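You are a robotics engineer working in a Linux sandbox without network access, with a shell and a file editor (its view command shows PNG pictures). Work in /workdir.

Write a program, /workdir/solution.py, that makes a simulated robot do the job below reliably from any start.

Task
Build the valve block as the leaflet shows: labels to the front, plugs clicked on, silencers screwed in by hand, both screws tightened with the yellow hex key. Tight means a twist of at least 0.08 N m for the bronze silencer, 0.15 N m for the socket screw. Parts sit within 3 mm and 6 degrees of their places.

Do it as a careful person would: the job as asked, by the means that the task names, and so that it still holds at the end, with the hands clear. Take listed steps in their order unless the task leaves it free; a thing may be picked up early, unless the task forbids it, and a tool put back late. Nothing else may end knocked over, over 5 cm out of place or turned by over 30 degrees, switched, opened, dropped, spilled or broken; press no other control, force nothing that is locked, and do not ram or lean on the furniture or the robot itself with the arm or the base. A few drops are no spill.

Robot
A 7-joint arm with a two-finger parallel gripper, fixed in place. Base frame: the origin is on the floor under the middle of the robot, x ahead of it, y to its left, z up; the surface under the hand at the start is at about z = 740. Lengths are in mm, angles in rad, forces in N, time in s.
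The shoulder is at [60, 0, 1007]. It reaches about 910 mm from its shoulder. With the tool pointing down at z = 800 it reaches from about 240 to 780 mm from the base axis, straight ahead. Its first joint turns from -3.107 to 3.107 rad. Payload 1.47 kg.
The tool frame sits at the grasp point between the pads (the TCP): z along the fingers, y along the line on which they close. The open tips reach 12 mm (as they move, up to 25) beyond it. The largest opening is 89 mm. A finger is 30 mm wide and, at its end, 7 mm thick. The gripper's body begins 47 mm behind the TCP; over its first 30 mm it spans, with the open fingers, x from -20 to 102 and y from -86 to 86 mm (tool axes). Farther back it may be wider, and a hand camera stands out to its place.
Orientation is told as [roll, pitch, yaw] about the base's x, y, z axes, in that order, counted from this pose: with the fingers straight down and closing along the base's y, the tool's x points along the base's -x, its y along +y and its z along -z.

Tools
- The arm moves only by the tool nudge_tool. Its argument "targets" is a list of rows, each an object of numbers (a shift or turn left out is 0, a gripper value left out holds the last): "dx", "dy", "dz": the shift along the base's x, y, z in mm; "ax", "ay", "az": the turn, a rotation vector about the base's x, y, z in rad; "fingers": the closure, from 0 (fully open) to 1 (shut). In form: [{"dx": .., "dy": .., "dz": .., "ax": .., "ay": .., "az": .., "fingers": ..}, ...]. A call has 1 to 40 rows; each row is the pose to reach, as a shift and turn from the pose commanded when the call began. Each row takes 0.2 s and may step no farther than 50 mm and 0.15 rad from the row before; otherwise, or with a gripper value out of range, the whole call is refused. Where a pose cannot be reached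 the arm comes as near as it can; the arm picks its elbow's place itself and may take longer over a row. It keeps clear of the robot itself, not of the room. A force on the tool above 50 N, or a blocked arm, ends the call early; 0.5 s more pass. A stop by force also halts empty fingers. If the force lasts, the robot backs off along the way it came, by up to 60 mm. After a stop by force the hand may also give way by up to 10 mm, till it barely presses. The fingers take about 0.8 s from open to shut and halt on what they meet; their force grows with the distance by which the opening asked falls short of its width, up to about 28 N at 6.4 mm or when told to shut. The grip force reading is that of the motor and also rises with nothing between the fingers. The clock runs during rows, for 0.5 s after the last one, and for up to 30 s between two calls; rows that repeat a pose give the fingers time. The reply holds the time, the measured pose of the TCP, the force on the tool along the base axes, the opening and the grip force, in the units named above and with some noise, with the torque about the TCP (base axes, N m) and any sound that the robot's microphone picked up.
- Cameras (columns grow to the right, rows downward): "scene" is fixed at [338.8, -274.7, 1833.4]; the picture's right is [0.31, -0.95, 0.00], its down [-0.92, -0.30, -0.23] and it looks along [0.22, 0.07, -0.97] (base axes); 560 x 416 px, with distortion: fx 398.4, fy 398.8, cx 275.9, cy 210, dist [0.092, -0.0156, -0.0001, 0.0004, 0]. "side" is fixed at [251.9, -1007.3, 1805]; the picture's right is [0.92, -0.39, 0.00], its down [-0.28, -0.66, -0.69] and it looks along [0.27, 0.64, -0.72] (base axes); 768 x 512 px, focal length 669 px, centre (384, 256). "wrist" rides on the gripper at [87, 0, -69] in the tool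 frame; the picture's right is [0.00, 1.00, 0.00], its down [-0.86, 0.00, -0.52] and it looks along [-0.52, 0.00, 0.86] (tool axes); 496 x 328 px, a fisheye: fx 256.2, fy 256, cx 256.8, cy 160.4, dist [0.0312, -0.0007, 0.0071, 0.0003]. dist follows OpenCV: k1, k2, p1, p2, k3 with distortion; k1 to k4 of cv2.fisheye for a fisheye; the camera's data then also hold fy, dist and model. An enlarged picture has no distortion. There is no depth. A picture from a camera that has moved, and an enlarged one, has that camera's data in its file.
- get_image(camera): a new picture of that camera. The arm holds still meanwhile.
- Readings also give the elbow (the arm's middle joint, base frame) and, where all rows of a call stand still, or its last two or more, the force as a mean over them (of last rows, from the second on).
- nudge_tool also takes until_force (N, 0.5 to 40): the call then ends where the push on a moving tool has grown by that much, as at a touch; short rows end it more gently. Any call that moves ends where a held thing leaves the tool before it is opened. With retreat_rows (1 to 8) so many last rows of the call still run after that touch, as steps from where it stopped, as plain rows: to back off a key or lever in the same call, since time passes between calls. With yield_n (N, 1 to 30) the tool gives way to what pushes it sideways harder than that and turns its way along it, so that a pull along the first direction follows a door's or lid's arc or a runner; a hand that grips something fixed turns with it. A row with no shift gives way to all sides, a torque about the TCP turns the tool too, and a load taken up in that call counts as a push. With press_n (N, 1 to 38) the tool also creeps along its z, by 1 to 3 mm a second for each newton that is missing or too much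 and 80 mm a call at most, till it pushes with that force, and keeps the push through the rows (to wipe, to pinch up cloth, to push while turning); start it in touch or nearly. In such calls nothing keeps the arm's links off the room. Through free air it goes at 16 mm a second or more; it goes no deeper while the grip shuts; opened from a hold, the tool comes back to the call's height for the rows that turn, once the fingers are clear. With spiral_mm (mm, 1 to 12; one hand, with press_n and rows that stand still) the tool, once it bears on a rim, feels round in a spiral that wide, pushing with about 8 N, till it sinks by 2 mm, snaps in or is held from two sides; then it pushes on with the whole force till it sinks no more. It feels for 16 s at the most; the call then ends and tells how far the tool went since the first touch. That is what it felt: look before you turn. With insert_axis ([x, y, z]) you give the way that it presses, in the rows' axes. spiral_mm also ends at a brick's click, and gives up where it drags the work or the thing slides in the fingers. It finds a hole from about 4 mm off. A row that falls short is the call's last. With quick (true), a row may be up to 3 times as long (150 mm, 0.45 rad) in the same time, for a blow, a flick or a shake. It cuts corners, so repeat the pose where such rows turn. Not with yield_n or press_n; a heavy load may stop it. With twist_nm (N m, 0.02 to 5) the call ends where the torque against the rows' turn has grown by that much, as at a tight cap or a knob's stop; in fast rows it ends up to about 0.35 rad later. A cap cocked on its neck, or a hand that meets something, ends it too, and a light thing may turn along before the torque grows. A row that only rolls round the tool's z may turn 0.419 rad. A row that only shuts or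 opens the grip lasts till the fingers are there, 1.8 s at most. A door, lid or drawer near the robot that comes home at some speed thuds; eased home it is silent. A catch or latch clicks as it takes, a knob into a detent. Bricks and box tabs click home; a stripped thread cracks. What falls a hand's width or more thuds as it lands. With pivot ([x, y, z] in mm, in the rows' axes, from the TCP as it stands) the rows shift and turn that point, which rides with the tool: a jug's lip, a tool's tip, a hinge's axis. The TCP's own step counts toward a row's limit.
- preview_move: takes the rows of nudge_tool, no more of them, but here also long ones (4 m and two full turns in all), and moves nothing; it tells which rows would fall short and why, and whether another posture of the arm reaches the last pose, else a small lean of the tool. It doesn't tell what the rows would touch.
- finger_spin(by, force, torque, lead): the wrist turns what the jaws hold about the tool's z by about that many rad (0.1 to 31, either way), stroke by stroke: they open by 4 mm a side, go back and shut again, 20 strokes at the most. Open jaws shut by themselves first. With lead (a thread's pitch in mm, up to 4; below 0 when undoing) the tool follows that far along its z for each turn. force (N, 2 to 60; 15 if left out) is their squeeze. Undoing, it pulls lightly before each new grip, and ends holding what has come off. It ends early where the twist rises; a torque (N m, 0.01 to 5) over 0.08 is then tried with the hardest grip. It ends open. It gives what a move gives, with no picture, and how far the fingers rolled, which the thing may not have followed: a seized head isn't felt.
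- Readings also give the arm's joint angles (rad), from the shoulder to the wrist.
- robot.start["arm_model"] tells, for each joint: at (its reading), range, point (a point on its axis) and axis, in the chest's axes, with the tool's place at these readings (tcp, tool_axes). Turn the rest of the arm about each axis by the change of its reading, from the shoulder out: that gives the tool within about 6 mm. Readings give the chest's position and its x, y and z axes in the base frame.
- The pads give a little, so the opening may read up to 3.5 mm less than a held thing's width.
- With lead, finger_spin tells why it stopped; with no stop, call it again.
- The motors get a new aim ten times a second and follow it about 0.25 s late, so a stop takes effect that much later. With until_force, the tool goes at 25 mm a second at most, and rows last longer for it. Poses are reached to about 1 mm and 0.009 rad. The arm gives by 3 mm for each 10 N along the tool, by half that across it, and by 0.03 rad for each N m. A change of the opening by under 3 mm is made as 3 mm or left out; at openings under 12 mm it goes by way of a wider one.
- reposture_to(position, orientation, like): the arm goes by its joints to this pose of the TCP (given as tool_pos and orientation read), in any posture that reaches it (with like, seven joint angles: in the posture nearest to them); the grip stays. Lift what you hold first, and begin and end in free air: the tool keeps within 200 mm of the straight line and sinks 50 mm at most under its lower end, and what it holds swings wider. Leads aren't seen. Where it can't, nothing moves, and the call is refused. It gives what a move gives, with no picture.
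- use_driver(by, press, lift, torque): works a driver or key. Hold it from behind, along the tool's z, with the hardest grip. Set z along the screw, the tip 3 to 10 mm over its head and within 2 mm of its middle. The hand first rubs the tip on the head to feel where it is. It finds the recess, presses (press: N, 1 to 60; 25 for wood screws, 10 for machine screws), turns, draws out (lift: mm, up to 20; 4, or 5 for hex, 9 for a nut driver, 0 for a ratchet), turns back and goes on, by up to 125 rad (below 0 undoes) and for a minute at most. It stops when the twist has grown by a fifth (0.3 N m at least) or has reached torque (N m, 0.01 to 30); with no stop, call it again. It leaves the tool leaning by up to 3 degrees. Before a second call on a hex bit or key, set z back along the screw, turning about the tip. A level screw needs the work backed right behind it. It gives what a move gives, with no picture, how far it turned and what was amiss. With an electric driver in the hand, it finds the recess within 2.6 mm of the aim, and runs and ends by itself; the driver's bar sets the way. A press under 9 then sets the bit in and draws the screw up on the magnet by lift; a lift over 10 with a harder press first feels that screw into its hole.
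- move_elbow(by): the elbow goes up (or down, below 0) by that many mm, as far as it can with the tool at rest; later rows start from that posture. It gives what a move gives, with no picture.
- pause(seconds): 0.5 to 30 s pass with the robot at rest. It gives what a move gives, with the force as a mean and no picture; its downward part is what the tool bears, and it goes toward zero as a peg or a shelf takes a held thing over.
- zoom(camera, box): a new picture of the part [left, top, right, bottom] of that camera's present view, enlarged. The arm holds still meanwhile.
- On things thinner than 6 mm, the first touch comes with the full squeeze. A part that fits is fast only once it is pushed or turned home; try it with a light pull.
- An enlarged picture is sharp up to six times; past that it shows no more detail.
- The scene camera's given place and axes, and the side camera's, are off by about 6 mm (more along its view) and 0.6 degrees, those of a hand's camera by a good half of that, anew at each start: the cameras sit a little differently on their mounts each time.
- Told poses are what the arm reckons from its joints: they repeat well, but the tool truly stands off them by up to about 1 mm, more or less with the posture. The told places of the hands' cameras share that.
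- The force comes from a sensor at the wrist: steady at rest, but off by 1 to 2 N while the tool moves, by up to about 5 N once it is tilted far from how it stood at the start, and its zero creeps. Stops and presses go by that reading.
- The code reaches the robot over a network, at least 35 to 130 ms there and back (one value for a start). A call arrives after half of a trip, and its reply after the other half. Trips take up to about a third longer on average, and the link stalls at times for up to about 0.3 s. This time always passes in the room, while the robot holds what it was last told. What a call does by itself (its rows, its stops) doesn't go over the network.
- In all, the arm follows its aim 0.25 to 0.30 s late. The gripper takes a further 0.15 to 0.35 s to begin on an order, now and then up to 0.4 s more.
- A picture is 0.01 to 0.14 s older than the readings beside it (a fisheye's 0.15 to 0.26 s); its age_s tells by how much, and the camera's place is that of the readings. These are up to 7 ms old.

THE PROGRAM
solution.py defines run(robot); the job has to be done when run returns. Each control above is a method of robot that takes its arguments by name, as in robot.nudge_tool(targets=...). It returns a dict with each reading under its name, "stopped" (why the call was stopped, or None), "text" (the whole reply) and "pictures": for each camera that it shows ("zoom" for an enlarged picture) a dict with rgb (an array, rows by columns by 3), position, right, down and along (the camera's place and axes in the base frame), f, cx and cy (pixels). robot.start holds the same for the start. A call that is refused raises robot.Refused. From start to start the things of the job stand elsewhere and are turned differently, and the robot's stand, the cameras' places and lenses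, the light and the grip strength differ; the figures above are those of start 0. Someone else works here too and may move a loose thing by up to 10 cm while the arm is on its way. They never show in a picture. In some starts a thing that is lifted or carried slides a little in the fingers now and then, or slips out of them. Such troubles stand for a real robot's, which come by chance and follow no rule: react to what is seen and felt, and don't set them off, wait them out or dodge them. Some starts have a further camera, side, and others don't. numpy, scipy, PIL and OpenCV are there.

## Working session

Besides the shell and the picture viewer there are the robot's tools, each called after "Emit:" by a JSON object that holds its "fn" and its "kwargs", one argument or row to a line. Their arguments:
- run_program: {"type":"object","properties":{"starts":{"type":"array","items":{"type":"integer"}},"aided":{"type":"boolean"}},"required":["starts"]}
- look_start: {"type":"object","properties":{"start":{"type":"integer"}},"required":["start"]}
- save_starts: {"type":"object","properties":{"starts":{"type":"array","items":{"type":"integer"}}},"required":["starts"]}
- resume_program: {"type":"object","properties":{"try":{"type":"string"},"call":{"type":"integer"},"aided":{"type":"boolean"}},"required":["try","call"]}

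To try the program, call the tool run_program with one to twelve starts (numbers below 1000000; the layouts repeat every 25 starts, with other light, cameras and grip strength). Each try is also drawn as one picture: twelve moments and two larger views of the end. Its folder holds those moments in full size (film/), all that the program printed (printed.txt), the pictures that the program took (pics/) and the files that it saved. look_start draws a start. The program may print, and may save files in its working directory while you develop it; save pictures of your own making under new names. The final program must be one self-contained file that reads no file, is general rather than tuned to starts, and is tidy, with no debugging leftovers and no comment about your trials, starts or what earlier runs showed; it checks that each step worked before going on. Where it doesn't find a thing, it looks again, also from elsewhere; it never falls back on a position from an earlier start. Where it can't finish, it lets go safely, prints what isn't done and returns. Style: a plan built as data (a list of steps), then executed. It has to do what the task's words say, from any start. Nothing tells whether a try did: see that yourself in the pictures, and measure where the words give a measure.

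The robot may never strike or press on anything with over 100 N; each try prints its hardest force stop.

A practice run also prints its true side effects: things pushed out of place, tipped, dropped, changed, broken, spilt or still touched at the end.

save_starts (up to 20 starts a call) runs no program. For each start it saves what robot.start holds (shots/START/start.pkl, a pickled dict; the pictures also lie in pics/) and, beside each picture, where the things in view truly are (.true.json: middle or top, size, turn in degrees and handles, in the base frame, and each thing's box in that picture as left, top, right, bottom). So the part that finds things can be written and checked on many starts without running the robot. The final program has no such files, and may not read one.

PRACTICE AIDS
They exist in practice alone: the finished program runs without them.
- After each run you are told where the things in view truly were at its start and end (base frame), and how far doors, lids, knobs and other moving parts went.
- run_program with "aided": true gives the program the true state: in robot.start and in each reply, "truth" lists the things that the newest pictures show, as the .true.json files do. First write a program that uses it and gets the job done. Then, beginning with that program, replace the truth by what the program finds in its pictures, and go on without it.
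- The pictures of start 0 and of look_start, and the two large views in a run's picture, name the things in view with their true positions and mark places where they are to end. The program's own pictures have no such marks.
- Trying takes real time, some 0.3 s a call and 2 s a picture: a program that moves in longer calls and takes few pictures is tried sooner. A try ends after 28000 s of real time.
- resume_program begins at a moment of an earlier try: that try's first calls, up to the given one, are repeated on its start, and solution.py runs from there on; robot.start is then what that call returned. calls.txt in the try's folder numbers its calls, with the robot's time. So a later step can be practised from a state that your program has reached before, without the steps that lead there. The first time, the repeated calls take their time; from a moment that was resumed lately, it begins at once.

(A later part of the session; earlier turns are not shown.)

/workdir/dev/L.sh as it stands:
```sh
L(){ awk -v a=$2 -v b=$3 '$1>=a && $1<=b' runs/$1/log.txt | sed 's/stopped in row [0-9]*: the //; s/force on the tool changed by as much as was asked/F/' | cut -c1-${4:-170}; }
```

```bash
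cd /workdir; cat src/f_world.py src/e_kinds.py
```

```text
# ---------------------------------------------------------------- finding things

RESTING = (5, 5, 0.2, 0.003, 0.003, 0.2)        # the slack of a thing on a level surface
KNOWN = (2, 2, 0.1, 0.003, 0.003, 0.03)         # of one whose place is known well
LOOSE = (8, 8, 8, 0.02, 0.02, 0.1)              # of one seen by a camera that is not calibrated yet
FREE = (4, 4, 8, 0.25, 0.25, 0.25)              # and of one that leans on another
LEANS = [lean * level(math.tau * step / count) for lean, count in ((0.25, 6), (0.55, 10)) for step in range(count)]
# What may hide or hold other things is looked for first, and like parts twice, as one may hide another.
BY_TURNS = ((LEAFLET,), (TRAY, STAND), (BAR, KEY, VALVE, BLANK, PLUG, SILENCER), (VALVE, PLUG, SILENCER), (SCREW,))
Guess = namedtuple('Guess', 'kind pose proof')


class Thing:
    def __init__(self, kind, frame):
        self.kind, self.shape, self.pose = kind, kind.shape, frame
        self.fixed = kind is MANIFOLD       # it is not expected to move
        self.clicked = False                # it was heard to snap home
        self.failures = 0                   # of tries to pick or fit it; at 1, it is set down for a new grip
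        self.views = []                     # the close ones that showed it where it is now

    @property
    def middle(self):
        return carry(self.pose, self.shape.middle)


def sound(proof):
    return min(proof.shown, proof.edges) > 0.45 and proof.paint + proof.edges > (1.3 if proof.paint > 0.62 else 1.5)


def guesses(kind, starts, views, screens, slack=RESTING, most=4):
    """The distinct poses to which the best of these starts settle, the likeliest first."""
    shape, step, distinct = kind.shape, kind.shape.radius / 3, []
    slid = sorted((slide(shape, start, views, screens, step) for start in starts), key=lambda pair: -pair[1])
    for frame, score in slid:
        promising = score > max(0, 0.7 * slid[0][1])
        if promising and len(distinct) < most and all(kind.apart(frame, other) for other in distinct):
            distinct.append(frame)
    distinct += [swung(frame, carry(frame, shape.middle), Z * HALF) for frame in distinct[:1]]
    found = []
    for frame in distinct:
        scale = min(view.scale(frame[:3, 3]) for view in views)
        frame = fit(shape, slide(shape, frame, views, screens, step)[0], views, slack,
                    reach=max(2.0, 4 * scale, shape.radius / 25), screens=screens)
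        toppled = (1 - frame[2, 2]) ** 2 * 20 * scale       # a coarse picture needs more to show an unusual pose
        found.append(handicapped(Guess(kind, frame, judge(shape, frame, views, screens)), toppled))
    return sorted(found, key=lambda guess: -guess.proof.merit)


def handicapped(guess, by):
    return guess._replace(proof=guess.proof._replace(merit=guess.proof.merit - by))


def leaning(kind, flat, view, screens):
    """The leaning poses of a thing that a view bears out well, given the best guesses of it lying flat."""
    flat = [guess.pose for guess in flat if guess.proof.paint > 0.6]
    starts = [swung(frame, carry(frame, kind.heart), lean) for frame in flat for lean in LEANS]
    found = guesses(kind, starts, [view], screens, FREE, 8)
    found = guesses(kind, [guess.pose for guess in found[:3]], [view], screens, FREE)
    return [handicapped(guess, 15) for guess in found if guess.proof.edges > 0.7]


def right_way_round(thing, views):
    """The pose of a thing that looks nearly alike from both ends, by the vote of some views."""
    found = [guess for view in views for guess in guesses(thing.kind, [thing.pose], [view], (), LOOSE)]
    sides = [[guess for guess in found if side * guess.pose[:, 0] @ thing.pose[:, 0] > 0] for side in (1, -1)]
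    winners = max(sides, key=lambda side: sum(guess.proof.merit for guess in side))
    return max(winners, key=lambda guess: guess.proof.merit).pose


def calibrate(eye, manifold, views):
    """Finds how the camera sits on the hand, and where the manifold stands, from views of it from several sides.

    Gives how far, in mm, the views still disagree.
    """
    told, shape = eye.mount, manifold.shape
    manifold.pose = MANIFOLD.standing(turn(Z * heading(manifold.pose[:, 0])), manifold.middle, BENCH)
    for reach, needed in ((5, 2), (3, 2), (2, 3)):
        sightings, start = [], manifold.pose
        for view in views:
            frame = slide(shape, start, [view], (), 4)[0] if reach > 2 else start
            frame = fit(shape, frame, [view], LOOSE, reach=reach)
            points = view.edges(shape, frame, ())[0][::8]
            trace('calib', reach, judge(shape, frame, [view]).edges)  # dev
            if judge(shape, frame, [view]).edges > 0.7:
                sightings.append((view, carry(invert(frame), points), view.pixels(points), view.scale(frame[:3, 3])))
        if len(sightings) < needed:
            return math.inf

        def misses(change):
            eye.mount = told @ twist(change[:6])
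            manifold.pose = start @ pose((*change[6:8], 0), turn(Z * change[8]))
            return np.vstack([(view.pixels(carry(manifold.pose, points)) - pixels) * scale / len(points) ** 0.5
                              for view, points, pixels, scale in sightings]).ravel()

        def strains(change):
            return np.r_[misses(change) / 0.2, change[:3] / 4, change[3:6] / 0.007]

        best = least_squares(strains, np.zeros(9))
    return norm(misses(best.x)) / math.sqrt(len(sightings))


class World:
    """The things whose places are known, and the one in the hand, which is not among them."""

    def __init__(self):
        self.things, self.held = [], None
        self.lost_at = None     # where a thing went missing that has not been looked for yet
        self.decoys = []        # things that a close look did not bear out
        self.upset = False      # a thing has fallen or gone missing, and may lean on another

    def of(self, kind):
        return [thing for thing in self.things if thing.kind is kind]

    def besides(self, *things):
        return [thing for thing in self.things if thing not in things]

    def loose(self, kind):
        return [thing for thing in self.of(kind) if not thing.fixed]

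    def mounted(self, kind, seat):
        """The thing of this kind that has been mounted at a seat, or None."""
        return next((thing for thing in self.of(kind) if thing.fixed and norm((thing.pose - seat)[:2, 3]) < 8), None)

    def lose(self, thing):
        """Forgets a thing that is not where it was thought to be."""
        self.things, self.lost_at, self.upset = self.besides(thing), np.r_[thing.middle[:2], BENCH], True

    def doubt(self, thing):
        """Forgets a thing that may have been something else, and leaves it out of the next search."""
        self.lose(thing)
        self.decoys += [] if self.berthed(thing.kind, thing.pose) else [thing]

    def lacks(self, kind):
        return len(self.of(kind)) + bool(self.held and self.held.kind is kind) < kind.count

    def berths(self, kind):
        """The poses at which holders take a thing of this kind."""
        if kind is KEY:
            return [stand.pose @ pose(Z * -44) for stand in self.of(STAND)]
        return [tray.pose @ pose(X * slot) for tray in self.of(TRAY) for slot in SLOTS if not kind.folds]

    def berthed(self, kind, frame):
        return any(norm((frame - berth)[:3, 3]) < 8 for berth in self.berths(kind))

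    def blobs(self, kind, view):
        """The middles of the patches of a kind's paint that no known thing accounts for."""
        known = [thing for thing in self.things
                 if thing.kind.paint == kind.paint or thing.kind not in (MANIFOLD, TRAY, STAND)]
        paint = view.paints[PAINTS.index(kind.paint)] * ~view.covered(known, 3)
        smallest = np.prod(np.sort(np.ptp(corners_of(kind.shape.pieces[0]), axis=0))[1:]) / 4
        longest = 3 * kind.shape.radius if kind is SCREW else math.inf      # gaps and shadows are black too
        found = []
        for level in (0.3, 0.98) if kind is SCREW else (0.3,):
            _, _, stats, middles = cv2.connectedComponentsWithStats((paint > level).astype(np.uint8))
            for middle, (_, _, width, height, area) in zip(middles[1:], stats[1:]):
                spot = view.point_at(middle, BENCH + 20)
                scale = view.scale(spot)
                sized = area * scale ** 2 > smallest and max(width, height) * scale < longest
                within = norm(spot - SHOULDER) < (1300 if kind is LEAFLET else 930)
                if sized and within and all(norm(middle - other) * scale > 6 for other in found):
                    found.append(middle)
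        return found

    def floor_at(self, spot):
        """The height of the top that a thing would rest on at this spot."""
        tops = [BENCH]
        for thing in self.things:
            if (thing.fixed or thing.kind in (TRAY, STAND)) and thing.pose[2, 2] > 0.99:
                local = carry(invert(thing.pose), spot)
                tops += [thing.pose[2, 3] + piece.high[2] for piece in thing.shape.blocks
                         if ((piece.low < local) & (local < piece.high))[:2].all()]
        return max(tops)

    def starts(self, kind, view, pixel):
        """Poses from which to try a kind on a patch of its paint: first those in a holder, then those on a top."""
        hearts = [(berth, carry(berth, kind.heart)) for berth in self.berths(kind)]
        berths = [berth for berth, heart in hearts if norm(view.pixels(heart) - pixel) * view.scale(heart) < 20]
        if berths:
            yield [pose(berth[:3, 3], axes) for berth in berths for axes in kind.headings(np.eye(3))]
        resting = []
        for rest in kind.rests:
            raised = carry(kind.standing(rest, Z, 0), kind.heart)[2]
            floors = {self.floor_at(view.point_at(pixel, BENCH + top + raised)) for top in (0, 26, 36, 52, 76)}
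            for floor in floors | {BENCH}:
                spot = view.point_at(pixel, floor + raised)
                if 0 <= self.floor_at(spot) - floor < 8:
                    resting += [kind.standing(axes, spot, floor) for axes in kind.headings(rest)]
        yield resting

    def likely(self, kind, view, pixel, screens, slack=RESTING, known=()):
        """The poses of a kind that a view bears out at a pixel, the likeliest first. Of a known thing more is asked."""
        found = guesses(kind, known, [view], screens, slack)
        for starts in self.starts(kind, view, pixel):
            found += guesses(kind, starts, [view], screens, slack, 8 if known else 4)
            found.sort(key=lambda guess: -guess.proof.merit)
            if any(sound(guess.proof) and guess.proof.edges > 0.7 * bool(known) for guess in found):
                break
        else:
            found += leaning(kind, found[:4], view, screens) if self.upset else []
        return sorted((guess for guess in found if sound(guess.proof)), key=lambda guess: -guess.proof.merit)

    def notice(self, views, kinds, slack=RESTING):
        """Adds the things of these kinds that the views show and that are not known yet."""
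        found = []
        for kind, view in itertools.product(filter(self.lacks, kinds), views):
            for pixel in self.blobs(kind, view):
                found += [(guess, view) for guess in self.likely(kind, view, pixel, self.things, slack)[:1]]
        for guess, view in sorted(found, key=lambda pair: (not self.berthed(*pair[0][:2]), -pair[0].proof.merit)):
            proof = judge(guess.kind.shape, guess.pose, [view], self.things)
            heart = carry(guess.pose, guess.kind.heart)
            others = self.things + [decoy for decoy in self.decoys if decoy.kind is guess.kind]
            alone = all(thing.shape.distance(carry(invert(thing.pose), [heart]))[0] > 3 for thing in others)
            if sound(proof) and proof.area > 0.7 * guess.proof.area and alone and self.lacks(guess.kind):
                self.things.append(Thing(guess.kind, guess.pose))
                trace('noticed', guess.kind.name, guess.pose, proof)  # dev

    def review(self, views):
        """Forgets the loose things that the views show to be gone, and adds those that they show anew."""
        for view, thing in itertools.product(views, list(self.things)):
            if not thing.fixed and thing in self.things:
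                proof = judge(thing.shape, thing.pose, [view], self.besides(thing))
                if proof.shown > 0.7 and proof.area > thing.shape.radius ** 2 / 2 and proof.paint < 0.55:
                    self.things.remove(thing)
                    trace('gone', thing.kind.name, thing.pose, proof)  # dev
        for kinds in BY_TURNS:
            self.notice(views, kinds)

    def examine(self, thing, view):
        """Settles a loose thing's pose from a close view.

        Gives the lead of that pose over the best other one, or None if the view does not show the thing.
        """
        kind, screens = thing.kind, self.besides(thing)
        found = self.likely(kind, view, view.pixels(carry(thing.pose, kind.heart)), screens, known=[thing.pose])
        if not found:
            return None
        if norm(carry(found[0].pose, kind.shape.middle) - thing.middle) > 5:
            thing.views = []

        def merit(guess):
            refits = [fit(kind.shape, guess.pose, [old], RESTING, reach=2, screens=screens) for old in thing.views]
            earlier = [judge(kind.shape, refit, [old], screens).merit for refit, old in zip(refits, thing.views)]
            return guess.proof.merit + sum(earlier)

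        (best, frame), *others = sorted(((merit(guess), guess.pose) for guess in found), key=lambda pair: -pair[0])
        trace('examined', kind.name, frame, found[0].proof, [(round(best - m), round(kind.gap(frame, f))) for m, f in others])  # dev
        thing.pose = settle(kind.shape, kind.like(frame, thing.pose), view, RESTING, screens=screens)[0]
        thing.views = thing.views[-2:] + [view]
        for holder in self.of(STAND if kind is KEY else TRAY) if self.berthed(kind, frame) else ():
            holder.pose = fit(holder.shape, holder.pose, [view], KNOWN, screens=self.besides(holder))
        return min((best - rival for rival, other in others if kind.apart(frame, other)), default=math.inf)


# ---------------------------------------------------------------- the things of the job

QUARTER, HALF = math.pi / 2, math.pi


class Kind:
    """A kind of thing. Its origin is the middle of the face that it is mounted by, and its z points up from there.

    `folds` is how often it looks the same in a turn about z (0 for a round thing), and `rests` are the turns that
    take it from upright to each way in which it can lie on a level surface. Its `stations` are the rests in which the
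    hand sets it down for a new grip.
    """

    def __init__(self, name, count, folds, shape, rests=(Z * 0,), feet=0.0):
        self.name, self.count, self.folds, self.shape, self.feet = name, count, folds, shape, feet
        self.rests = [turn(rest) for rest in rests]
        self.stations = [rest for rest in self.rests if rest[2, 2] > -0.5]
        self.paint, self.heart = shape.pieces[0].paint, corners_of(shape.pieces[0]).mean(0)

    def standing(self, axes, spot, floor):
        """The pose with these axes that rests on a floor with its heart over a spot."""
        place = spot - axes @ self.heart
        return pose((*place[:2], floor + self.feet - self.shape.lowest(axes[2])), axes)

    def headings(self, axes, count=12):
        """These axes turned about the vertical in steps, leaving out those that look the same."""
        steps = count if abs(axes[2, 2]) < 0.999 else count // self.folds if self.folds else 1
        return [turn(Z * 2 * math.pi * step / count) @ axes for step in range(steps)]

    def like(self, frame, model):
        """Of the poses that look the same as this one, the nearest to a model."""
        angle = heading((invert(frame) @ model)[:, 0])
        return frame @ pose(axes=turn(Z * (angle - wrap(angle, 2 * math.pi / self.folds) if self.folds else angle)))

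    def gap(self, frame, other):
        """The farthest that any point lies from its like at the other pose."""
        hull = self.shape.hull
        return np.linalg.norm(carry(self.like(frame, other), hull) - carry(other, hull), axis=1).max()

    def apart(self, frame, other):
        """Whether two poses differ by more than a fit would mend."""
        return self.gap(frame, other) > 7 or norm(turn_of(invert(self.like(frame, other)) @ other)) > 0.6


STATIONS = (-48, -16, 16, 48)
PORTS, POSTS = ((-102, 18), (102, 18)), ((-78, -12), (78, -12))
BAR_TOP = 48
SLOTS = (-63.75, -21.25, 21.25, 63.75)
LABEL = block(18.4, 0.1, 10.7, 27.1, (0, -25.9))
PIN_HOLES = ((0, -14, 0, 4.6), (0, 14, 0, 3.1))
ON_SIDES = (Z * 0, Y * QUARTER, Y * -QUARTER, X * QUARTER, X * -QUARTER)

LEAFLET = Kind('leaflet', 1, 1, Shape(block(420, 1, 0, 303, paint='white')), rests=[X * -0.523])
MANIFOLD = Kind('manifold', 1, 1, Shape(
    block(280, 104, -30.1, -30, paint='navy'), block(240, 69.5, -30, -0.05, paint='mirror'), block(240, 69.5, -0.05, 0),
    *(rod(radius, 0, 7, (x, y), paint='brass') for x in STATIONS for y, radius in ((-14, 4), (14, 2.5))),
    *(rod(8.8, 0, 37.6, post) for post in POSTS),
    rims=[(*port, 0, 5.75) for port in PORTS] + [(*post, 37.6, 4.25) for post in POSTS]
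    + [(x, y, -26, 3.4) for x in (-130, 130) for y in (-42, 42)]), feet=5.9)
TRAY = Kind('parts holder', 1, 2, Shape(block(170, 50, -25, 0, paint='white')), feet=1)
STAND = Kind('key holder', 1, 4, Shape(block(63.8, 63.8, -48, 0, paint='white'), rims=[(0, 0, 0, 4.6)]), feet=4)
BAR = Kind('clamp bar', 1, 2, Shape(
    block(184, 26, 0, 14, paint='yellow'), rims=[(x, 0, *mouth) for x in (-78, 78) for mouth in ((14, 4.5), (0, 9.2))]),
    rests=[Z * 0, X * QUARTER, X * HALF, Y * -QUARTER])
KEY = Kind('hex key', 1, 2, Shape(
    block(76, 15.9, 88.4, 106, rounding=3.9, paint='yellow'), rod(3.3, 1.6, 88.4, paint='black')),
    rests=[X * (QUARTER - 0.05), Y * (QUARTER - 0.362)])
VALVE = Kind('valve', 3, 1, Shape(
    block(21.66, 27.6, 0, 34, (0, -12), 0.5, 'blue'), block(21.66, 24, 0, 34, (0, 13.8), 0.5, 'black'),
    block(9.6, 7.6, 34, 40.5, (0, 14), paint='brass'), LABEL, rims=PIN_HOLES),
    rests=[*ON_SIDES, X * (HALF - 0.17)])
BLANK = Kind('blanking block', 1, 1, Shape(
    block(21.66, 51.6, 0, 34, rounding=0.5, paint='red'), LABEL, rims=PIN_HOLES),
    rests=[*ON_SIDES, X * HALF])
PLUG = Kind('plug', 3, 2, Shape(
    block(17.8, 19.9, 0, 24, rounding=1.6, paint='orange'), rod(3, 24, 26, rounding=(0, 0.8)),
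    block(10.6, 8.6, -0.05, 0.05, paint='orange')),
    rests=[Z * 0, Y * QUARTER, X * QUARTER, Y * (HALF - 0.3), X * (HALF - 0.27)])
SILENCER = Kind('silencer', 2, 0, Shape(
    rod(8.95, 6, 30, paint='bronze'), rod(7.5, 10, 32.1, paint='bronze'), rod(9.95, 0, 6, paint='brass'),
    rod(5, -7, 0, paint='brass')),
    rests=[Z * 0, X * (QUARTER + 0.04), X * HALF])
SCREW = Kind('screw', 2, 0, Shape(
    rod(6.45, 0, 8, rounding=(0.5, 0.5), paint='black'), rod(3.9, -17, 0, paint='black')),
    rests=[Z * 0, X * (QUARTER - 0.15), X * HALF])
KINDS = (LEAFLET, MANIFOLD, TRAY, STAND, BAR, KEY, VALVE, BLANK, PLUG, SILENCER, SCREW)
```

```bash
cd /workdir; . dev/L.sh; cat runs/039_start217/printed.txt | head -40; L 039_start217 0 200 200 | grep -v " base \| over " | head -120
```

```text
[88] screw the left silencer tight by hand: the silencer has stuck short of its seat
[107] screw the left silencer tight by hand: the silencer has stuck short of its seat
[172] screw the left silencer tight by hand: the silencer has stuck short of its seat
[191] screw the left silencer tight by hand: the silencer has stuck short of its seat
[527] lay the clamp bar on its posts: the clamp bar is not on its seat
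[818] check the finished block: a plug is not on its seat
[829] check the finished block: a plug is not on its seat
[840] check the finished block: a plug is not on its seat
[851] check the finished block: a plug is not on its seat
[862] check the finished block: a plug is not on its seat
[873] check the finished block: a plug is not on its seat
[884] check the finished block: a plug is not on its seat
[908] check the finished block: a plug is not on its seat
[919] check the finished block: a plug is not on its seat
[943] check the finished block: a plug is not on its seat
[945] Not done from step 23 check the finished block
   0    0.0 ==== step 0 find the parts cpu 0
  14   17.9 noticed leaflet <[ 824.1 -124.7  737.1] yaw -1.53 zz 0.87> P(a105163 s1.00 p0.89 e0.98 m9899)
  14   17.9 noticed manifold <[ 642.3 -125.5  771.5] yaw -1.57 zz 1.00> P(a23460 s1.00 p0.98 e0.93 m4296)
  14   17.9 noticed key holder <[ 723.3 -308.1  790.4] yaw 0.45 zz 1.00> P(a5023 s1.00 p0.98 e0.92 m885)
  14   17.9 noticed hex key <[390.2  32.7 743.5] yaw 0.45 zz 0.05> P(a1795 s0.79 p1.00 e0.89 m259)
  25   34.8 calib 5 0.912
  25   34.8 calib 5 0.885
  25   34.8 calib 5 0.601
  25   34.8 calib 5 0.864
  25   34.8 calib 3 0.911
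  25   34.8 calib 3 0.888
  25   34.8 calib 3 0.930
  25   34.8 calib 3 0.864
  25   34.8 calib 2 0.912
  25   34.8 calib 2 0.888
  25   34.8 calib 2 0.930
  25   34.8 calib 2 0.865
  25   34.8 calibrated 0.727 <[ 640.1 -128.7  776. ] yaw -1.59 zz 1.00> <[ 90.    3.3 -75.5] yaw 1.58 zz 0.86>
  25   34.8 noticed parts holder <[ 534.  -413.2  766. ] yaw 1.38 zz 1.00> P(a8522 s1.00 p0.91 e0.97 m1227)
  25   34.8 noticed key holder <[ 726.6 -312.5  792. ] yaw -2.71 zz 1.00> P(a5719 s1.00 p0.99 e0.96 m1067)
  25   34.8 noticed hex key <[ 726.9 -311.6  748. ] yaw 2.01 zz 1.00> P(a2233 s1.00 p0.96 e1.00 m458)
  25   34.8 noticed silencer <[ 537.7 -392.6  766. ] yaw -0.29 zz 1.00> P(a465 s1.00 p0.93 e0.75 m176)
  25   34.8 noticed silencer <[ 545.6 -351.6  766. ] yaw -0.21 zz 1.00> P(a503 s1.00 p0.95 e0.74 m173)
  25   34.8 noticed clamp bar <[398.7 -60.9 740. ] yaw 0.44 zz 1.00> P(a5307 s1.00 p1.00 e1.00 m1225)
  25   34.8 noticed valve <[711.3 128.7 740. ] yaw -1.82 zz 1.00> P(a2116 s1.00 p0.93 e0.99 m748)
  25   34.8 noticed valve <[797.2 177.4 740. ] yaw 1.39 zz 1.00> P(a2047 s1.00 p0.94 e0.97 m636)
  25   34.8 noticed valve <[742.2  34.3 740. ] yaw -1.50 zz 1.00> P(a1839 s1.00 p0.90 e0.90 m583)
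  25   34.8 noticed blanking block <[629.3 267.1 740. ] yaw 2.40 zz 1.00> P(a1930 s1.00 p0.97 e0.96 m471)
  25   34.8 noticed plug <[625.1 120.5 748.9] yaw 2.14 zz -0.00> P(a636 s1.00 p0.99 e0.98 m234)
  25   34.8 noticed plug <[496.4 122.1 740.1] yaw 2.08 zz 1.00> P(a463 s1.00 p0.97 e0.99 m177)
  25   34.8 noticed plug <[648.8  46.  748.9] yaw -2.71 zz 0.00> P(a619 s1.00 p0.86 e0.87 m185)
  25   34.8 noticed screw <[ 522.2 -475.6  766. ] yaw -2.85 zz 1.00> P(a156 s1.00 p0.79 e0.90 m69)
  25   34.8 noticed screw <[ 530.  -434.4  766. ] yaw 2.47 zz 1.00> P(a163 s1.00 p0.86 e0.86 m68)
  25   34.8 ==== step 1 start the left silencer in its port cpu 32
  28   68.9 examined silencer <[ 544.7 -351.5  766. ] yaw -2.68 zz 1.00> P(a538 s1.00 p0.97 e0.92 m272) [(1, 0), (7, 0), (7, 0)]
  28   68.9 pick silencer <[ 544.7 -351.4  766. ] yaw -0.21 zz 1.00> 19 <[ 0.  0. 41.] yaw 1.57 zz -1.00> None
  31   73.7 before closing P(a604 s1.00 p0.91 e0.92 m258) 0.652
  35   82.1 held 0 [-0.16  1.1   0.06][-0.003  0.009  0.   ] P(a573 s0.95 p0.64 e0.82 m146) P(a573 s0.95 p0.64 e0.82 m146)
  38   87.8 rim 0.181 F
  40   88.8 held 0 [0.08 0.06 0.01][-0.001  0.003 -0.001] P(a565 s0.93 p0.62 e0.89 m170) P(a565 s0.93 p0.62 e0.89 m170)
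  43   93.1 tap [0. 0. 0.] [ 0.05 -0.52  3.98] [ 0.  -0.3  0.3]
  43   93.1 home 4.020 False
  45   97.8 wind 1.833 0.028 [-8.2 -0.4  5.9] None
  48  100.7 measured silencer [0. 0. 0.] [ 0.96 -2.17  0.47][0.006 0.002 0.   ] P(a562 s1.00 p0.90 e0.93 m271)
  48  100.7 ==== step 2 screw the left silencer tight by hand cpu 36
  51  105.5 measured silencer [-0.52 -0.88  0.03] [-0.07 -0.04  4.17][-0.     0.     0.001] P(a564 s1.00 p0.91 e0.92 m264)
  56  119.5 wind 3.796 0.005 [-3.5  0.8  0. ] None
  61  135.2 wind 3.796 0.003 [-3.9  0.4  0.1] None
  66  151.2 wind 3.796 0.003 [-3.3  0.4  0.1] None
  71  169.3 wind 3.796 0.043 [-3.6 -0.2  0. ] None
  76  181.5 wind 1.595 -0.050 [-1.9 -0.5  0.2] torque grew by the amount asked
  77  182.6 wind 1.675 0.092 [-2.2 -1.4  0.2] None
  78  183.6 wind 1.755 0.141 [-2.7 -1.1  0.1] None
  82  186.9 measured silencer [0. 0. 0.] [ 1.13 -0.08  3.79][0.    0.001 0.   ] P(a564 s1.00 p0.87 e0.79 m193)
  85  190.2 measured silencer [0. 0. 0.] [ 0.4  -0.42  1.31][-0.  0. -0.] P(a588 s1.00 p0.79 e0.38 m-23)
  88  194.0 measured silencer [0. 0. 0.] [0.53 0.33 2.75][-0.  0. -0.] P(a589 s1.00 p0.89 e0.92 m262)
  88  194.0 !! screw the left silencer tight by hand: the silencer has stuck short of its seat
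  91  197.6 measured silencer [-0.72 -0.76  0.02] [-0.08 -0.02  0.57][-0.     0.     0.001] P(a565 s1.00 p0.90 e0.95 m278)
  96  203.2 wind 0.012 -0.110 [-0.5  0.1  0.1] torque grew by the amount asked
  97  204.2 wind 0.092 0.150 [-3.  -0.6  0.9] None
 101  207.5 measured silencer [0. 0. 0.] [ 0.11 -0.18  2.92][-0.001  0.    -0.   ] P(a562 s1.00 p0.90 e0.94 m272)
 104  212.4 measured silencer [0. 0. 0.] [ 0.49 -0.52  1.28][-0.  0. -0.] P(a589 s1.00 p0.80 e0.36 m-33)
 107  216.2 measured silencer [0. 0. 0.] [0.5  0.3  2.66][0. 0. 0.] P(a590 s1.00 p0.90 e0.93 m263)
 107  216.2 !! screw the left silencer tight by hand: the silencer has stuck short of its seat
 110  219.8 measured silencer [-0.79 -0.74  0.03] [-0.1  -0.03  0.7 ][-0.     0.     0.001] P(a563 s1.00 p0.90 e0.94 m276)
 115  225.6 wind 0.066 -0.199 [-0.6 -0.2  0.2] torque grew by the amount asked
 116  226.6 wind 0.146 0.091 [-2.3 -1.9  0.8] None
 117  227.6 wind 0.226 0.111 [-2.4 -1.6  0.8] None
 118  228.6 wind 0.306 0.120 [-2.7 -1.7  0.8] None
 119  229.7 wind 0.386 0.072 [-2.9 -1.3  1.1] None
 120  230.7 wind 0.466 0.051 [-3.2 -0.7  1.1] None
 121  231.7 wind 0.546 0.043 [-3.1 -0.9  1. ] None
 122  232.8 wind 0.626 0.103 [-3.8  0.1  1.5] None
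 123  233.8 wind 0.706 0.082 [-3.  -1.   1.1] None
 124  234.8 wind 0.786 0.064 [-2.7 -0.2  0.9] None
 125  235.9 wind 0.866 0.023 [-1.9  1.3  0.4] None
 126  236.9 wind 0.946 0.071 [-2.5  0.9  0.7] None
 127  237.9 wind 1.026 0.113 [-2.7  0.7  0.5] None
 128  238.9 wind 1.106 0.103 [-3.9  1.6  0.8] None
 129  240.0 wind 1.186 0.052 [-1.6  2.1  0.4] None
 130  241.0 wind 1.266 -0.028 [-3.7  1.7  0.9] None
 131  242.0 wind 1.346 0.061 [-3.3  1.   0.7] None
 132  243.1 wind 1.426 0.112 [-2.6  0.7  0.2] None
 133  244.1 wind 1.506 0.102 [-1.4  1.6  0.2] None
 134  245.1 wind 1.586 0.081 [-0.5  0.7  0.4] None
 135  246.2 wind 1.666 -0.029 [-0.1 -0.3  0.2] None
 136  247.2 wind 1.746 0.081 [ 0.1 -0.2  0.3] None
 137  248.2 wind 1.826 0.131 [-0.8 -0.6  0.2] None
 138  249.2 wind 1.906 0.091 [ 0.1 -0.7  0.2] None
 139  250.3 wind 1.986 0.031 [ 0.8 -0.3  0.2] None
 140  251.3 wind 2.066 0.011 [-0.3  0.   0.5] None
 141  252.3 wind 2.146 0.101 [-0.2 -0.5  0.3] None
 142  253.3 wind 2.226 0.121 [-0.3 -0.6  0.4] None
 143  254.4 wind 2.306 0.101 [-0.1 -0.3  0.3] None
 144  255.4 wind 2.386 0.031 [-0.6 -0.5  0.4] None
 145  256.4 wind 2.466 0.001 [-0.2 -0.3  0.3] None
 146  257.5 wind 2.546 0.061 [-0.2 -0.4  0.2] None
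 147  258.5 wind 2.626 0.121 [-0.8 -0.6  0.5] None
 148  259.5 wind 2.706 0.051 [ 0.5 -2.7  0.2] None
 149  260.5 wind 2.786 0.042 [-0.5 -2.4  0.6] None
 150  261.6 wind 2.866 0.030 [-2.2 -2.8  0.8] None
 151  262.6 wind 2.946 0.091 [-2.5 -3.2  1.1] None
 152  263.6 wind 3.026 0.121 [-3.2 -1.5  1.2] None
 153  264.7 wind 3.106 0.091 [-2.1 -2.8  0.7] None
 154  265.7 wind 3.186 0.042 [-3.2 -1.5  1.2] None
 155  266.7 wind 3.266 0.013 [-2.6 -1.4  0.8] None
 156  267.8 wind 3.346 0.093 [-3.2 -1.   1.7] None
 157  268.8 wind 3.426 0.135 [-3.2 -0.6  1.6] None
 158  269.8 wind 3.506 0.075 [-3.3 -0.7  1.9] None
 159  270.8 wind 3.586 0.022 [-1.3  1.2  0.4] None
 160  271.9 wind 3.666 0.091 [-1.7  1.7  0.3] None
 161  272.9 wind 3.746 0.140 [-3.4  0.9  0.5] None
 165  276.2 measured silencer [0. 0. 0.] [-0.13 -0.42 -3.15][0.001 0.    0.   ] P(a546 s1.00 p0.86 e0.46 m20)
 169  280.6 measured silencer [0. 0. 0.] [ 0.33 -0.36 -1.4 ][0. 0. 0.] P(a587 s1.00 p0.79 e0.37 m-30)
 172  284.4 measured silencer [0. 0. 0.] [0.37 0.2  2.35][0. 0. 0.] P(a591 s1.00 p0.90 e0.93 m266)
 172  284.4 !! screw the left silencer tight by hand: the silencer has stuck short of its seat
 175  288.0 measured silencer [-0.44 -0.93  0.04] [-0.09 -0.05  0.69][-0.     0.     0.001] P(a565 s1.00 p0.90 e0.94 m273)
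 180  293.6 wind 0.031 -0.110 [-0.5 -0.5  0.3] torque grew by the amount asked
 181  294.7 wind 0.111 0.171 [-2.4 -2.   0.7] None
 185  297.9 measured silencer [0. 0. 0.] [ 0.18 -0.5   3.09][-0.001  0.    -0.   ] P(a561 s1.00 p0.90 e0.94 m273)
```

```bash
cd /workdir; . dev/L.sh; ls runs/039_start217; L 039_start217 185 230 200 | grep -v " over " | head -30; echo ...; L 039_start217 490 560 200 | grep -v " over "; echo ...; L 039_start217 795 945 200 | head -50
```

```text
calls.txt
film
film.png
log.txt
pics
printed.txt
solution.py
state00.pkl
state01.pkl
state02.pkl
state03.pkl
state04.pkl
state05.pkl
state06.pkl
state07.pkl
state08.pkl
state09.pkl
state10.pkl
state11.pkl
state12.pkl
state13.pkl
state14.pkl
state15.pkl
state16.pkl
state17.pkl
state18.pkl
state19.pkl
state20.pkl
state21.pkl
state22.pkl
state23.pkl
views.pkl
 185  297.9 measured silencer [0. 0. 0.] [ 0.18 -0.5   3.09][-0.001  0.    -0.   ] P(a561 s1.00 p0.90 e0.94 m273)
 188  302.8 measured silencer [0. 0. 0.] [ 0.27 -0.38  3.57][0. 0. 0.] P(a591 s1.00 p0.76 e0.37 m-34)
 191  306.6 measured silencer [0. 0. 0.] [0.51 0.32 2.53][0. 0. 0.] P(a590 s1.00 p0.89 e0.93 m264)
 191  306.6 !! screw the left silencer tight by hand: the silencer has stuck short of its seat
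 194  310.2 measured silencer [-0.58 -0.95  0.04] [-0.11 -0.04  0.69][-0.     0.     0.001] P(a564 s1.00 p0.91 e0.93 m272)
 199  315.7 wind 0.073 -0.170 [-0.7 -0.2  0.3] torque grew by the amount asked
 200  316.8 wind 0.153 0.081 [-2.4 -1.8  0.8] None
 201  317.8 wind 0.233 0.129 [-3.3 -1.2  1. ] None
 202  318.8 wind 0.313 0.141 [-3.  -0.9  0.9] None
 206  322.1 measured silencer [ 0.02 -1.29  0.03] [-0.12 -0.14  0.88][-0.     0.    -0.001] P(a561 s1.00 p0.91 e0.95 m277)
 206  322.1 ==== step 3 start the right silencer in its port cpu 42
 209  325.6 examined silencer <[ 536.6 -393.3  766. ] yaw -0.28 zz 1.00> P(a541 s1.00 p0.95 e0.93 m276) [(1, 0), (2, 0), (3, 0)]
 209  325.6 pick silencer <[ 536.6 -393.3  766. ] yaw -0.82 zz 1.00> 19 <[ 0.  0. 41.] yaw 1.57 zz -1.00> None
 212  330.6 before closing P(a603 s1.00 p0.83 e0.92 m251) 0.255
 216  337.5 base manifold [ 1.51 -1.61  0.01] P(a6102 s0.33 p1.00 e0.97 m707)
 216  337.5 held 0 [-0.08  1.19  0.05][-0.002  0.006  0.   ] P(a570 s0.94 p0.64 e0.84 m156) P(a570 s0.94 p0.64 e0.84 m156)
 220  343.8 rim 0.118 F
 222  344.9 base manifold [ 1.53 -1.79 -0.01] P(a5640 s0.31 p0.98 e0.97 m639)
 222  344.9 held 0 [0.04 0.13 0.01][-0.001  0.003  0.001] P(a571 s0.94 p0.62 e0.86 m161) P(a571 s0.94 p0.62 e0.86 m161)
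 224  348.3 tap [0. 0. 0.] [-0.65 -0.2   4.53] [-0.1 -0.4  0.4]
 224  348.3 home 4.520 False
 226  352.8 wind 1.702 -0.012 [-6.8  4.7  4.4] None
 229  355.7 measured silencer [0. 0. 0.] [ 0.53  1.18 -0.01][ 0.004 -0.002 -0.   ] P(a563 s1.00 p0.91 e0.93 m270)
 229  355.7 ==== step 4 screw the right silencer tight by hand cpu 44
...
 491  857.9 base valve [-0.22  0.21  0.02] P(a1207 s0.90 p0.93 e0.93 m272)
 491  857.9 held 0 [ 0.1  -0.06  0.02][ 0.    -0.005 -0.002] P(a545 s0.88 p0.98 e0.69 m88) P(a545 s0.88 p0.98 e0.69 m88)
 494  863.5 tap [0. 0. 0.] [-0.08 -0.21  1.22] [-0.1 -0.1  1. ]
 495  868.1 >> heard: snap
 495  868.1 home 0.235 True
 497  870.5 ==== step 14 see that plug 3 has clicked on cpu 113
 497  870.5 ==== step 15 lay the clamp bar on its posts cpu 113
 500  874.4 examined clamp bar <[394.  -61.3 740.2] yaw 0.43 zz 1.00> P(a4264 s1.00 p0.97 e1.00 m933) [(0, 0)]
 500  874.4 pick clamp bar <[394.1 -61.2 740.4] yaw 0.43 zz 1.00> 26 <[44.   0.  27.9] yaw -0.00 zz -1.00> None
 503  879.1 before closing P(a4334 s1.00 p0.95 e0.92 m844) 0.600
 508  891.5 base manifold [ 0.32 -0.99  0.02] P(a5063 s0.49 p0.98 e0.67 m401)
 508  891.5 held 0 [0.22 0.64 0.09][-0.003 -0.002 -0.011] P(a4342 s1.00 p0.95 e0.77 m652) P(a4342 s1.00 p0.95 e0.77 m652)
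 511  901.3 rim 0.353 F
 513  902.3 base manifold [ 0.31 -0.73  0.03] P(a5986 s0.62 p0.98 e0.75 m409)
 513  902.3 held 0 [0.09 0.01 0.06][-0.002  0.005 -0.003] P(a4267 s0.98 p0.95 e0.81 m693) P(a4267 s0.98 p0.95 e0.81 m693)
 516  907.2 tap [0. 0. 0.] [-0.07 -0.09  3.28] [ 0.  -0.6 -0.1]
 517  909.2 pushed [ 0.27 -0.24  1.39] [-1.   0.1  6.9]
 518  910.9 home 1.268 False
 521  913.2 measured clamp bar [-0.61 -0.82  0.03] [-0.15  0.85  1.21][-0.004  0.019 -0.004] P(a4301 s1.00 p0.98 e0.91 m843)
 524  916.4 measured clamp bar [0. 0. 0.] [1.19 0.57 1.35][-0.01   0.022 -0.003] P(a4556 s1.00 p0.89 e0.80 m707)
 527  920.4 measured clamp bar [0. 0. 0.] [1.33 1.05 1.04][-0.013  0.028 -0.   ] P(a4436 s1.00 p0.92 e0.88 m804)
 527  920.4 !! lay the clamp bar on its posts: the clamp bar is not on its seat
 541  943.8 noticed clamp bar <[ 626.7 -132.9  820.3] yaw 1.55 zz 1.00> P(a3127 s0.66 p1.00 e0.98 m704)
 543  947.2 examined clamp bar <[ 628.9 -129.7  812.1] yaw 1.55 zz 1.00> P(a4288 s1.00 p0.98 e0.98 m908) [(2, 1), (125, 5), (367, 14), (446, 9), (850, 40), (850, 40), (866, 40), (917, 59)]
 543  947.2 pick clamp bar <[ 628.9 -129.7  812.1] yaw -1.60 zz 1.00> 26 <[44.   0.  27.9] yaw -0.00 zz -1.00> None
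 546  953.6 before closing P(a4318 s1.00 p0.95 e0.86 m778) 1.357
 550  958.1 base manifold [-0.5  -0.88  0.03] P(a5140 s0.50 p0.96 e0.70 m504)
 550  958.1 held 0 [-0.32  0.6   0.05][-0.003 -0.001 -0.011] P(a4325 s1.00 p0.95 e0.83 m717) P(a4325 s1.00 p0.95 e0.83 m717)
 554  965.2 rim 0.940 F
 556  966.2 base manifold [ 0.13 -0.98  0.02] P(a5010 s0.51 p0.97 e0.74 m391)
 556  966.2 held 0 [-0.63  0.04  0.  ][ 0.     0.023 -0.003] P(a4306 s1.00 p0.96 e0.81 m702) P(a4306 s1.00 p0.96 e0.81 m702)
 559  971.4 tap [0. 0. 0.] [-0.02 -0.55  1.51] [-0.2 -0.3  0.6]
 560  973.2 home 1.531 False
...
 796 1420.0 examined hex key <[ 724.1 -310.4  748. ] yaw 2.00 zz 1.00> P(a2561 s1.00 p0.96 e0.85 m395) [(3, 0), (3, 0), (4, 0)]
 796 1420.0 ==== step 23 check the finished block cpu 146
 800 1423.5 measured silencer [ 0.08 -0.14  0.02] [ 0.15 -0.02  0.17][0.    0.004 0.002] P(a532 s1.00 p0.94 e0.94 m281)
 801 1423.5 measured plug [-0.1  0.  -0. ] [0.1  0.26 0.65][ 0.007 -0.022  0.008] P(a655 s1.00 p0.98 e0.41 m41)
 804 1428.7 measured plug [0. 0. 0.] [ 0.67 -1.59  0.35][ 0.006  0.001 -0.022] P(a673 s1.00 p0.94 e0.51 m59)
 805 1428.7 measured plug [0. 0. 0.] [ 1.01 -1.54  0.4 ][ 0.003  0.002 -0.023] P(a618 s1.00 p0.96 e0.54 m66)
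 806 1428.7 measured clamp bar [0. 0. 0.] [ 0.95 -2.27  0.43][-0.011 -0.01  -0.001] P(a4050 s1.00 p0.84 e0.88 m656)
 807 1428.7 measured screw [0. 0. 0.] [ 1.5  -2.16  0.24][ 0.01  -0.003 -0.   ] P(a173 s1.00 p0.69 e0.97 m77)
 811 1432.9 measured silencer [ 0.18 -1.49  0.01] [-0.05 -0.09  0.07][ 0.003 -0.001  0.001] P(a530 s1.00 p0.93 e0.92 m266)
 812 1432.9 measured plug [ 0. -0.  0.] [1.2  0.49 0.26][0.009 0.022 0.004] P(a657 s1.00 p0.99 e0.46 m53)
 815 1436.4 measured plug [-0.21  0.   -0.01] [ 1.   -0.17  0.24][ 0.007  0.002 -0.003] P(a672 s1.00 p0.98 e0.43 m44)
 818 1440.2 measured plug [0. 0. 0.] [1.87 1.88 0.78][-0.012 -0.013  0.01 ] P(a666 s1.00 p0.95 e0.44 m42)
 818 1440.2 !! check the finished block: a plug is not on its seat
 822 1443.5 measured silencer [0.03 0.12 0.02] [ 0.14 -0.01  0.15][0.    0.004 0.001] P(a532 s1.00 p0.93 e0.94 m278)
 823 1443.5 measured plug [-0.09  0.   -0.  ] [-0.14  0.24  0.56][ 0.007 -0.02   0.004] P(a656 s1.00 p0.98 e0.43 m45)
 826 1448.6 measured plug [0. 0. 0.] [ 0.61 -1.53  0.41][ 0.006  0.001 -0.019] P(a672 s1.00 p0.94 e0.48 m53)
 829 1452.4 measured plug [0. 0. 0.] [1.39 0.8  0.97][-0.015 -0.015 -0.004] P(a665 s1.00 p0.98 e0.35 m23)
 829 1452.4 !! check the finished block: a plug is not on its seat
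 833 1455.7 measured silencer [ 0.23 -0.09  0.02] [ 0.13 -0.02  0.16][0.    0.004 0.002] P(a533 s1.00 p0.94 e0.94 m276)
 834 1455.7 measured plug [ 0.05 -0.   -0.  ] [0.06 0.31 0.63][ 0.008 -0.021  0.014] P(a656 s1.00 p0.98 e0.44 m47)
 837 1460.9 measured plug [0. 0. 0.] [ 1.28 -1.31  0.75][-0.012  0.012 -0.017] P(a666 s1.00 p0.95 e0.48 m51)
 840 1464.6 measured plug [0. 0. 0.] [1.38 0.77 0.96][-0.015 -0.014 -0.005] P(a666 s1.00 p0.98 e0.33 m18)
 840 1464.6 !! check the finished block: a plug is not on its seat
 844 1467.9 measured silencer [-0.08  0.05  0.01] [ 0.13 -0.02  0.16][-0.     0.003  0.001] P(a533 s1.00 p0.93 e0.94 m281)
 845 1467.9 measured plug [-0.11  0.   -0.  ] [-0.03  0.3   0.64][ 0.007 -0.022  0.011] P(a655 s1.00 p0.98 e0.41 m40)
 848 1473.1 measured plug [0. 0. 0.] [ 0.44 -1.32  0.51][ 0.     0.007 -0.013] P(a670 s1.00 p0.94 e0.46 m47)
 851 1476.8 measured plug [ 0.73 -1.12  0.01] [-0.    0.01  0.87][-0.016 -0.016 -0.003] P(a666 s1.00 p0.99 e0.36 m24)
 851 1476.8 !! check the finished block: a plug is not on its seat
 855 1480.4 measured silencer [ 0.14 -0.25  0.02] [0.13 0.   0.18][0.    0.003 0.001] P(a533 s1.00 p0.94 e0.93 m273)
 856 1480.4 measured plug [ 0.14 -0.   -0.  ] [0.25 0.27 0.7 ][ 0.008 -0.021  0.008] P(a658 s1.00 p0.98 e0.39 m36)
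 859 1485.5 measured plug [0. 0. 0.] [ 1.16 -1.38  0.78][-0.012  0.014 -0.018] P(a666 s1.00 p0.95 e0.48 m54)
 862 1489.2 measured plug [ 0.68 -1.12  0.01] [ 0.03 -0.02  0.91][-0.016 -0.015 -0.003] P(a665 s1.00 p0.98 e0.31 m10)
 862 1489.2 !! check the finished block: a plug is not on its seat
 866 1492.5 measured silencer [0.14 0.09 0.02] [ 0.15 -0.03  0.17][0.001 0.004 0.001] P(a532 s1.00 p0.93 e0.93 m273)
 867 1492.5 measured plug [ 0.07 -0.   -0.  ] [-0.09  0.22  0.62][ 0.007 -0.021  0.004] P(a656 s1.00 p0.98 e0.39 m36)
 870 1497.6 measured plug [0. 0. 0.] [ 0.56 -1.53  0.38][ 0.004  0.005 -0.018] P(a671 s1.00 p0.94 e0.45 m44)
 873 1501.3 measured plug [0. 0. 0.] [1.16 1.02 0.89][-0.016 -0.015 -0.005] P(a667 s1.00 p0.98 e0.37 m28)
 873 1501.3 !! check the finished block: a plug is not on its seat
 877 1504.7 measured silencer [ 0.08 -0.19  0.02] [ 0.14 -0.01  0.18][0.    0.003 0.001] P(a532 s1.00 p0.94 e0.94 m280)
 878 1504.7 measured plug [ 0.07 -0.   -0.  ] [0.18 0.29 0.68][ 0.008 -0.021  0.01 ] P(a656 s1.00 p0.98 e0.41 m40)
 881 1509.8 measured plug [0. 0. 0.] [ 1.48 -1.35  0.77][-0.012  0.013 -0.016] P(a665 s1.00 p0.95 e0.48 m53)
 884 1513.4 measured plug [ 0.84 -1.2   0.01] [-0.05 -0.    0.89][-0.016 -0.016 -0.003] P(a665 s1.00 p0.99 e0.32 m14)
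 884 1513.4 !! check the finished block: a plug is not on its seat
 888 1516.8 measured silencer [ 0.14 -0.17  0.02] [0.13 0.   0.17][-0.     0.004  0.001] P(a533 s1.00 p0.93 e0.93 m273)
 889 1516.8 measured plug [ 0.18 -0.   -0.  ] [0.18 0.32 0.68][ 0.009 -0.021  0.013] P(a659 s1.00 p0.98 e0.40 m39)
 892 1521.9 measured plug [0. 0. 0.] [ 0.61 -1.55  0.42][ 0.004  0.006 -0.021] P(a671 s1.00 p0.94 e0.51 m59)
 893 1521.9 measured plug [0. 0. 0.] [ 0.93 -1.53  0.39][ 0.005  0.002 -0.017] P(a620 s1.00 p0.95 e0.55 m68)
 894 1521.9 measured clamp bar [0. 0. 0.] [ 2.   -1.99  0.76][-0.008 -0.005 -0.005] P(a4070 s1.00 p0.84 e0.87 m654)
 896 1524.6 measured clamp bar [0. 0. 0.] [ 1.88 -1.05  0.36][-0.011 -0.003 -0.006] P(a4305 s1.00 p0.87 e0.87 m701)
 897 1524.6 measured screw [0. 0. 0.] [ 1.51 -0.29 -0.28][ 0.004 -0.001 -0.   ] P(a169 s1.00 p0.70 e0.96 m77)
```

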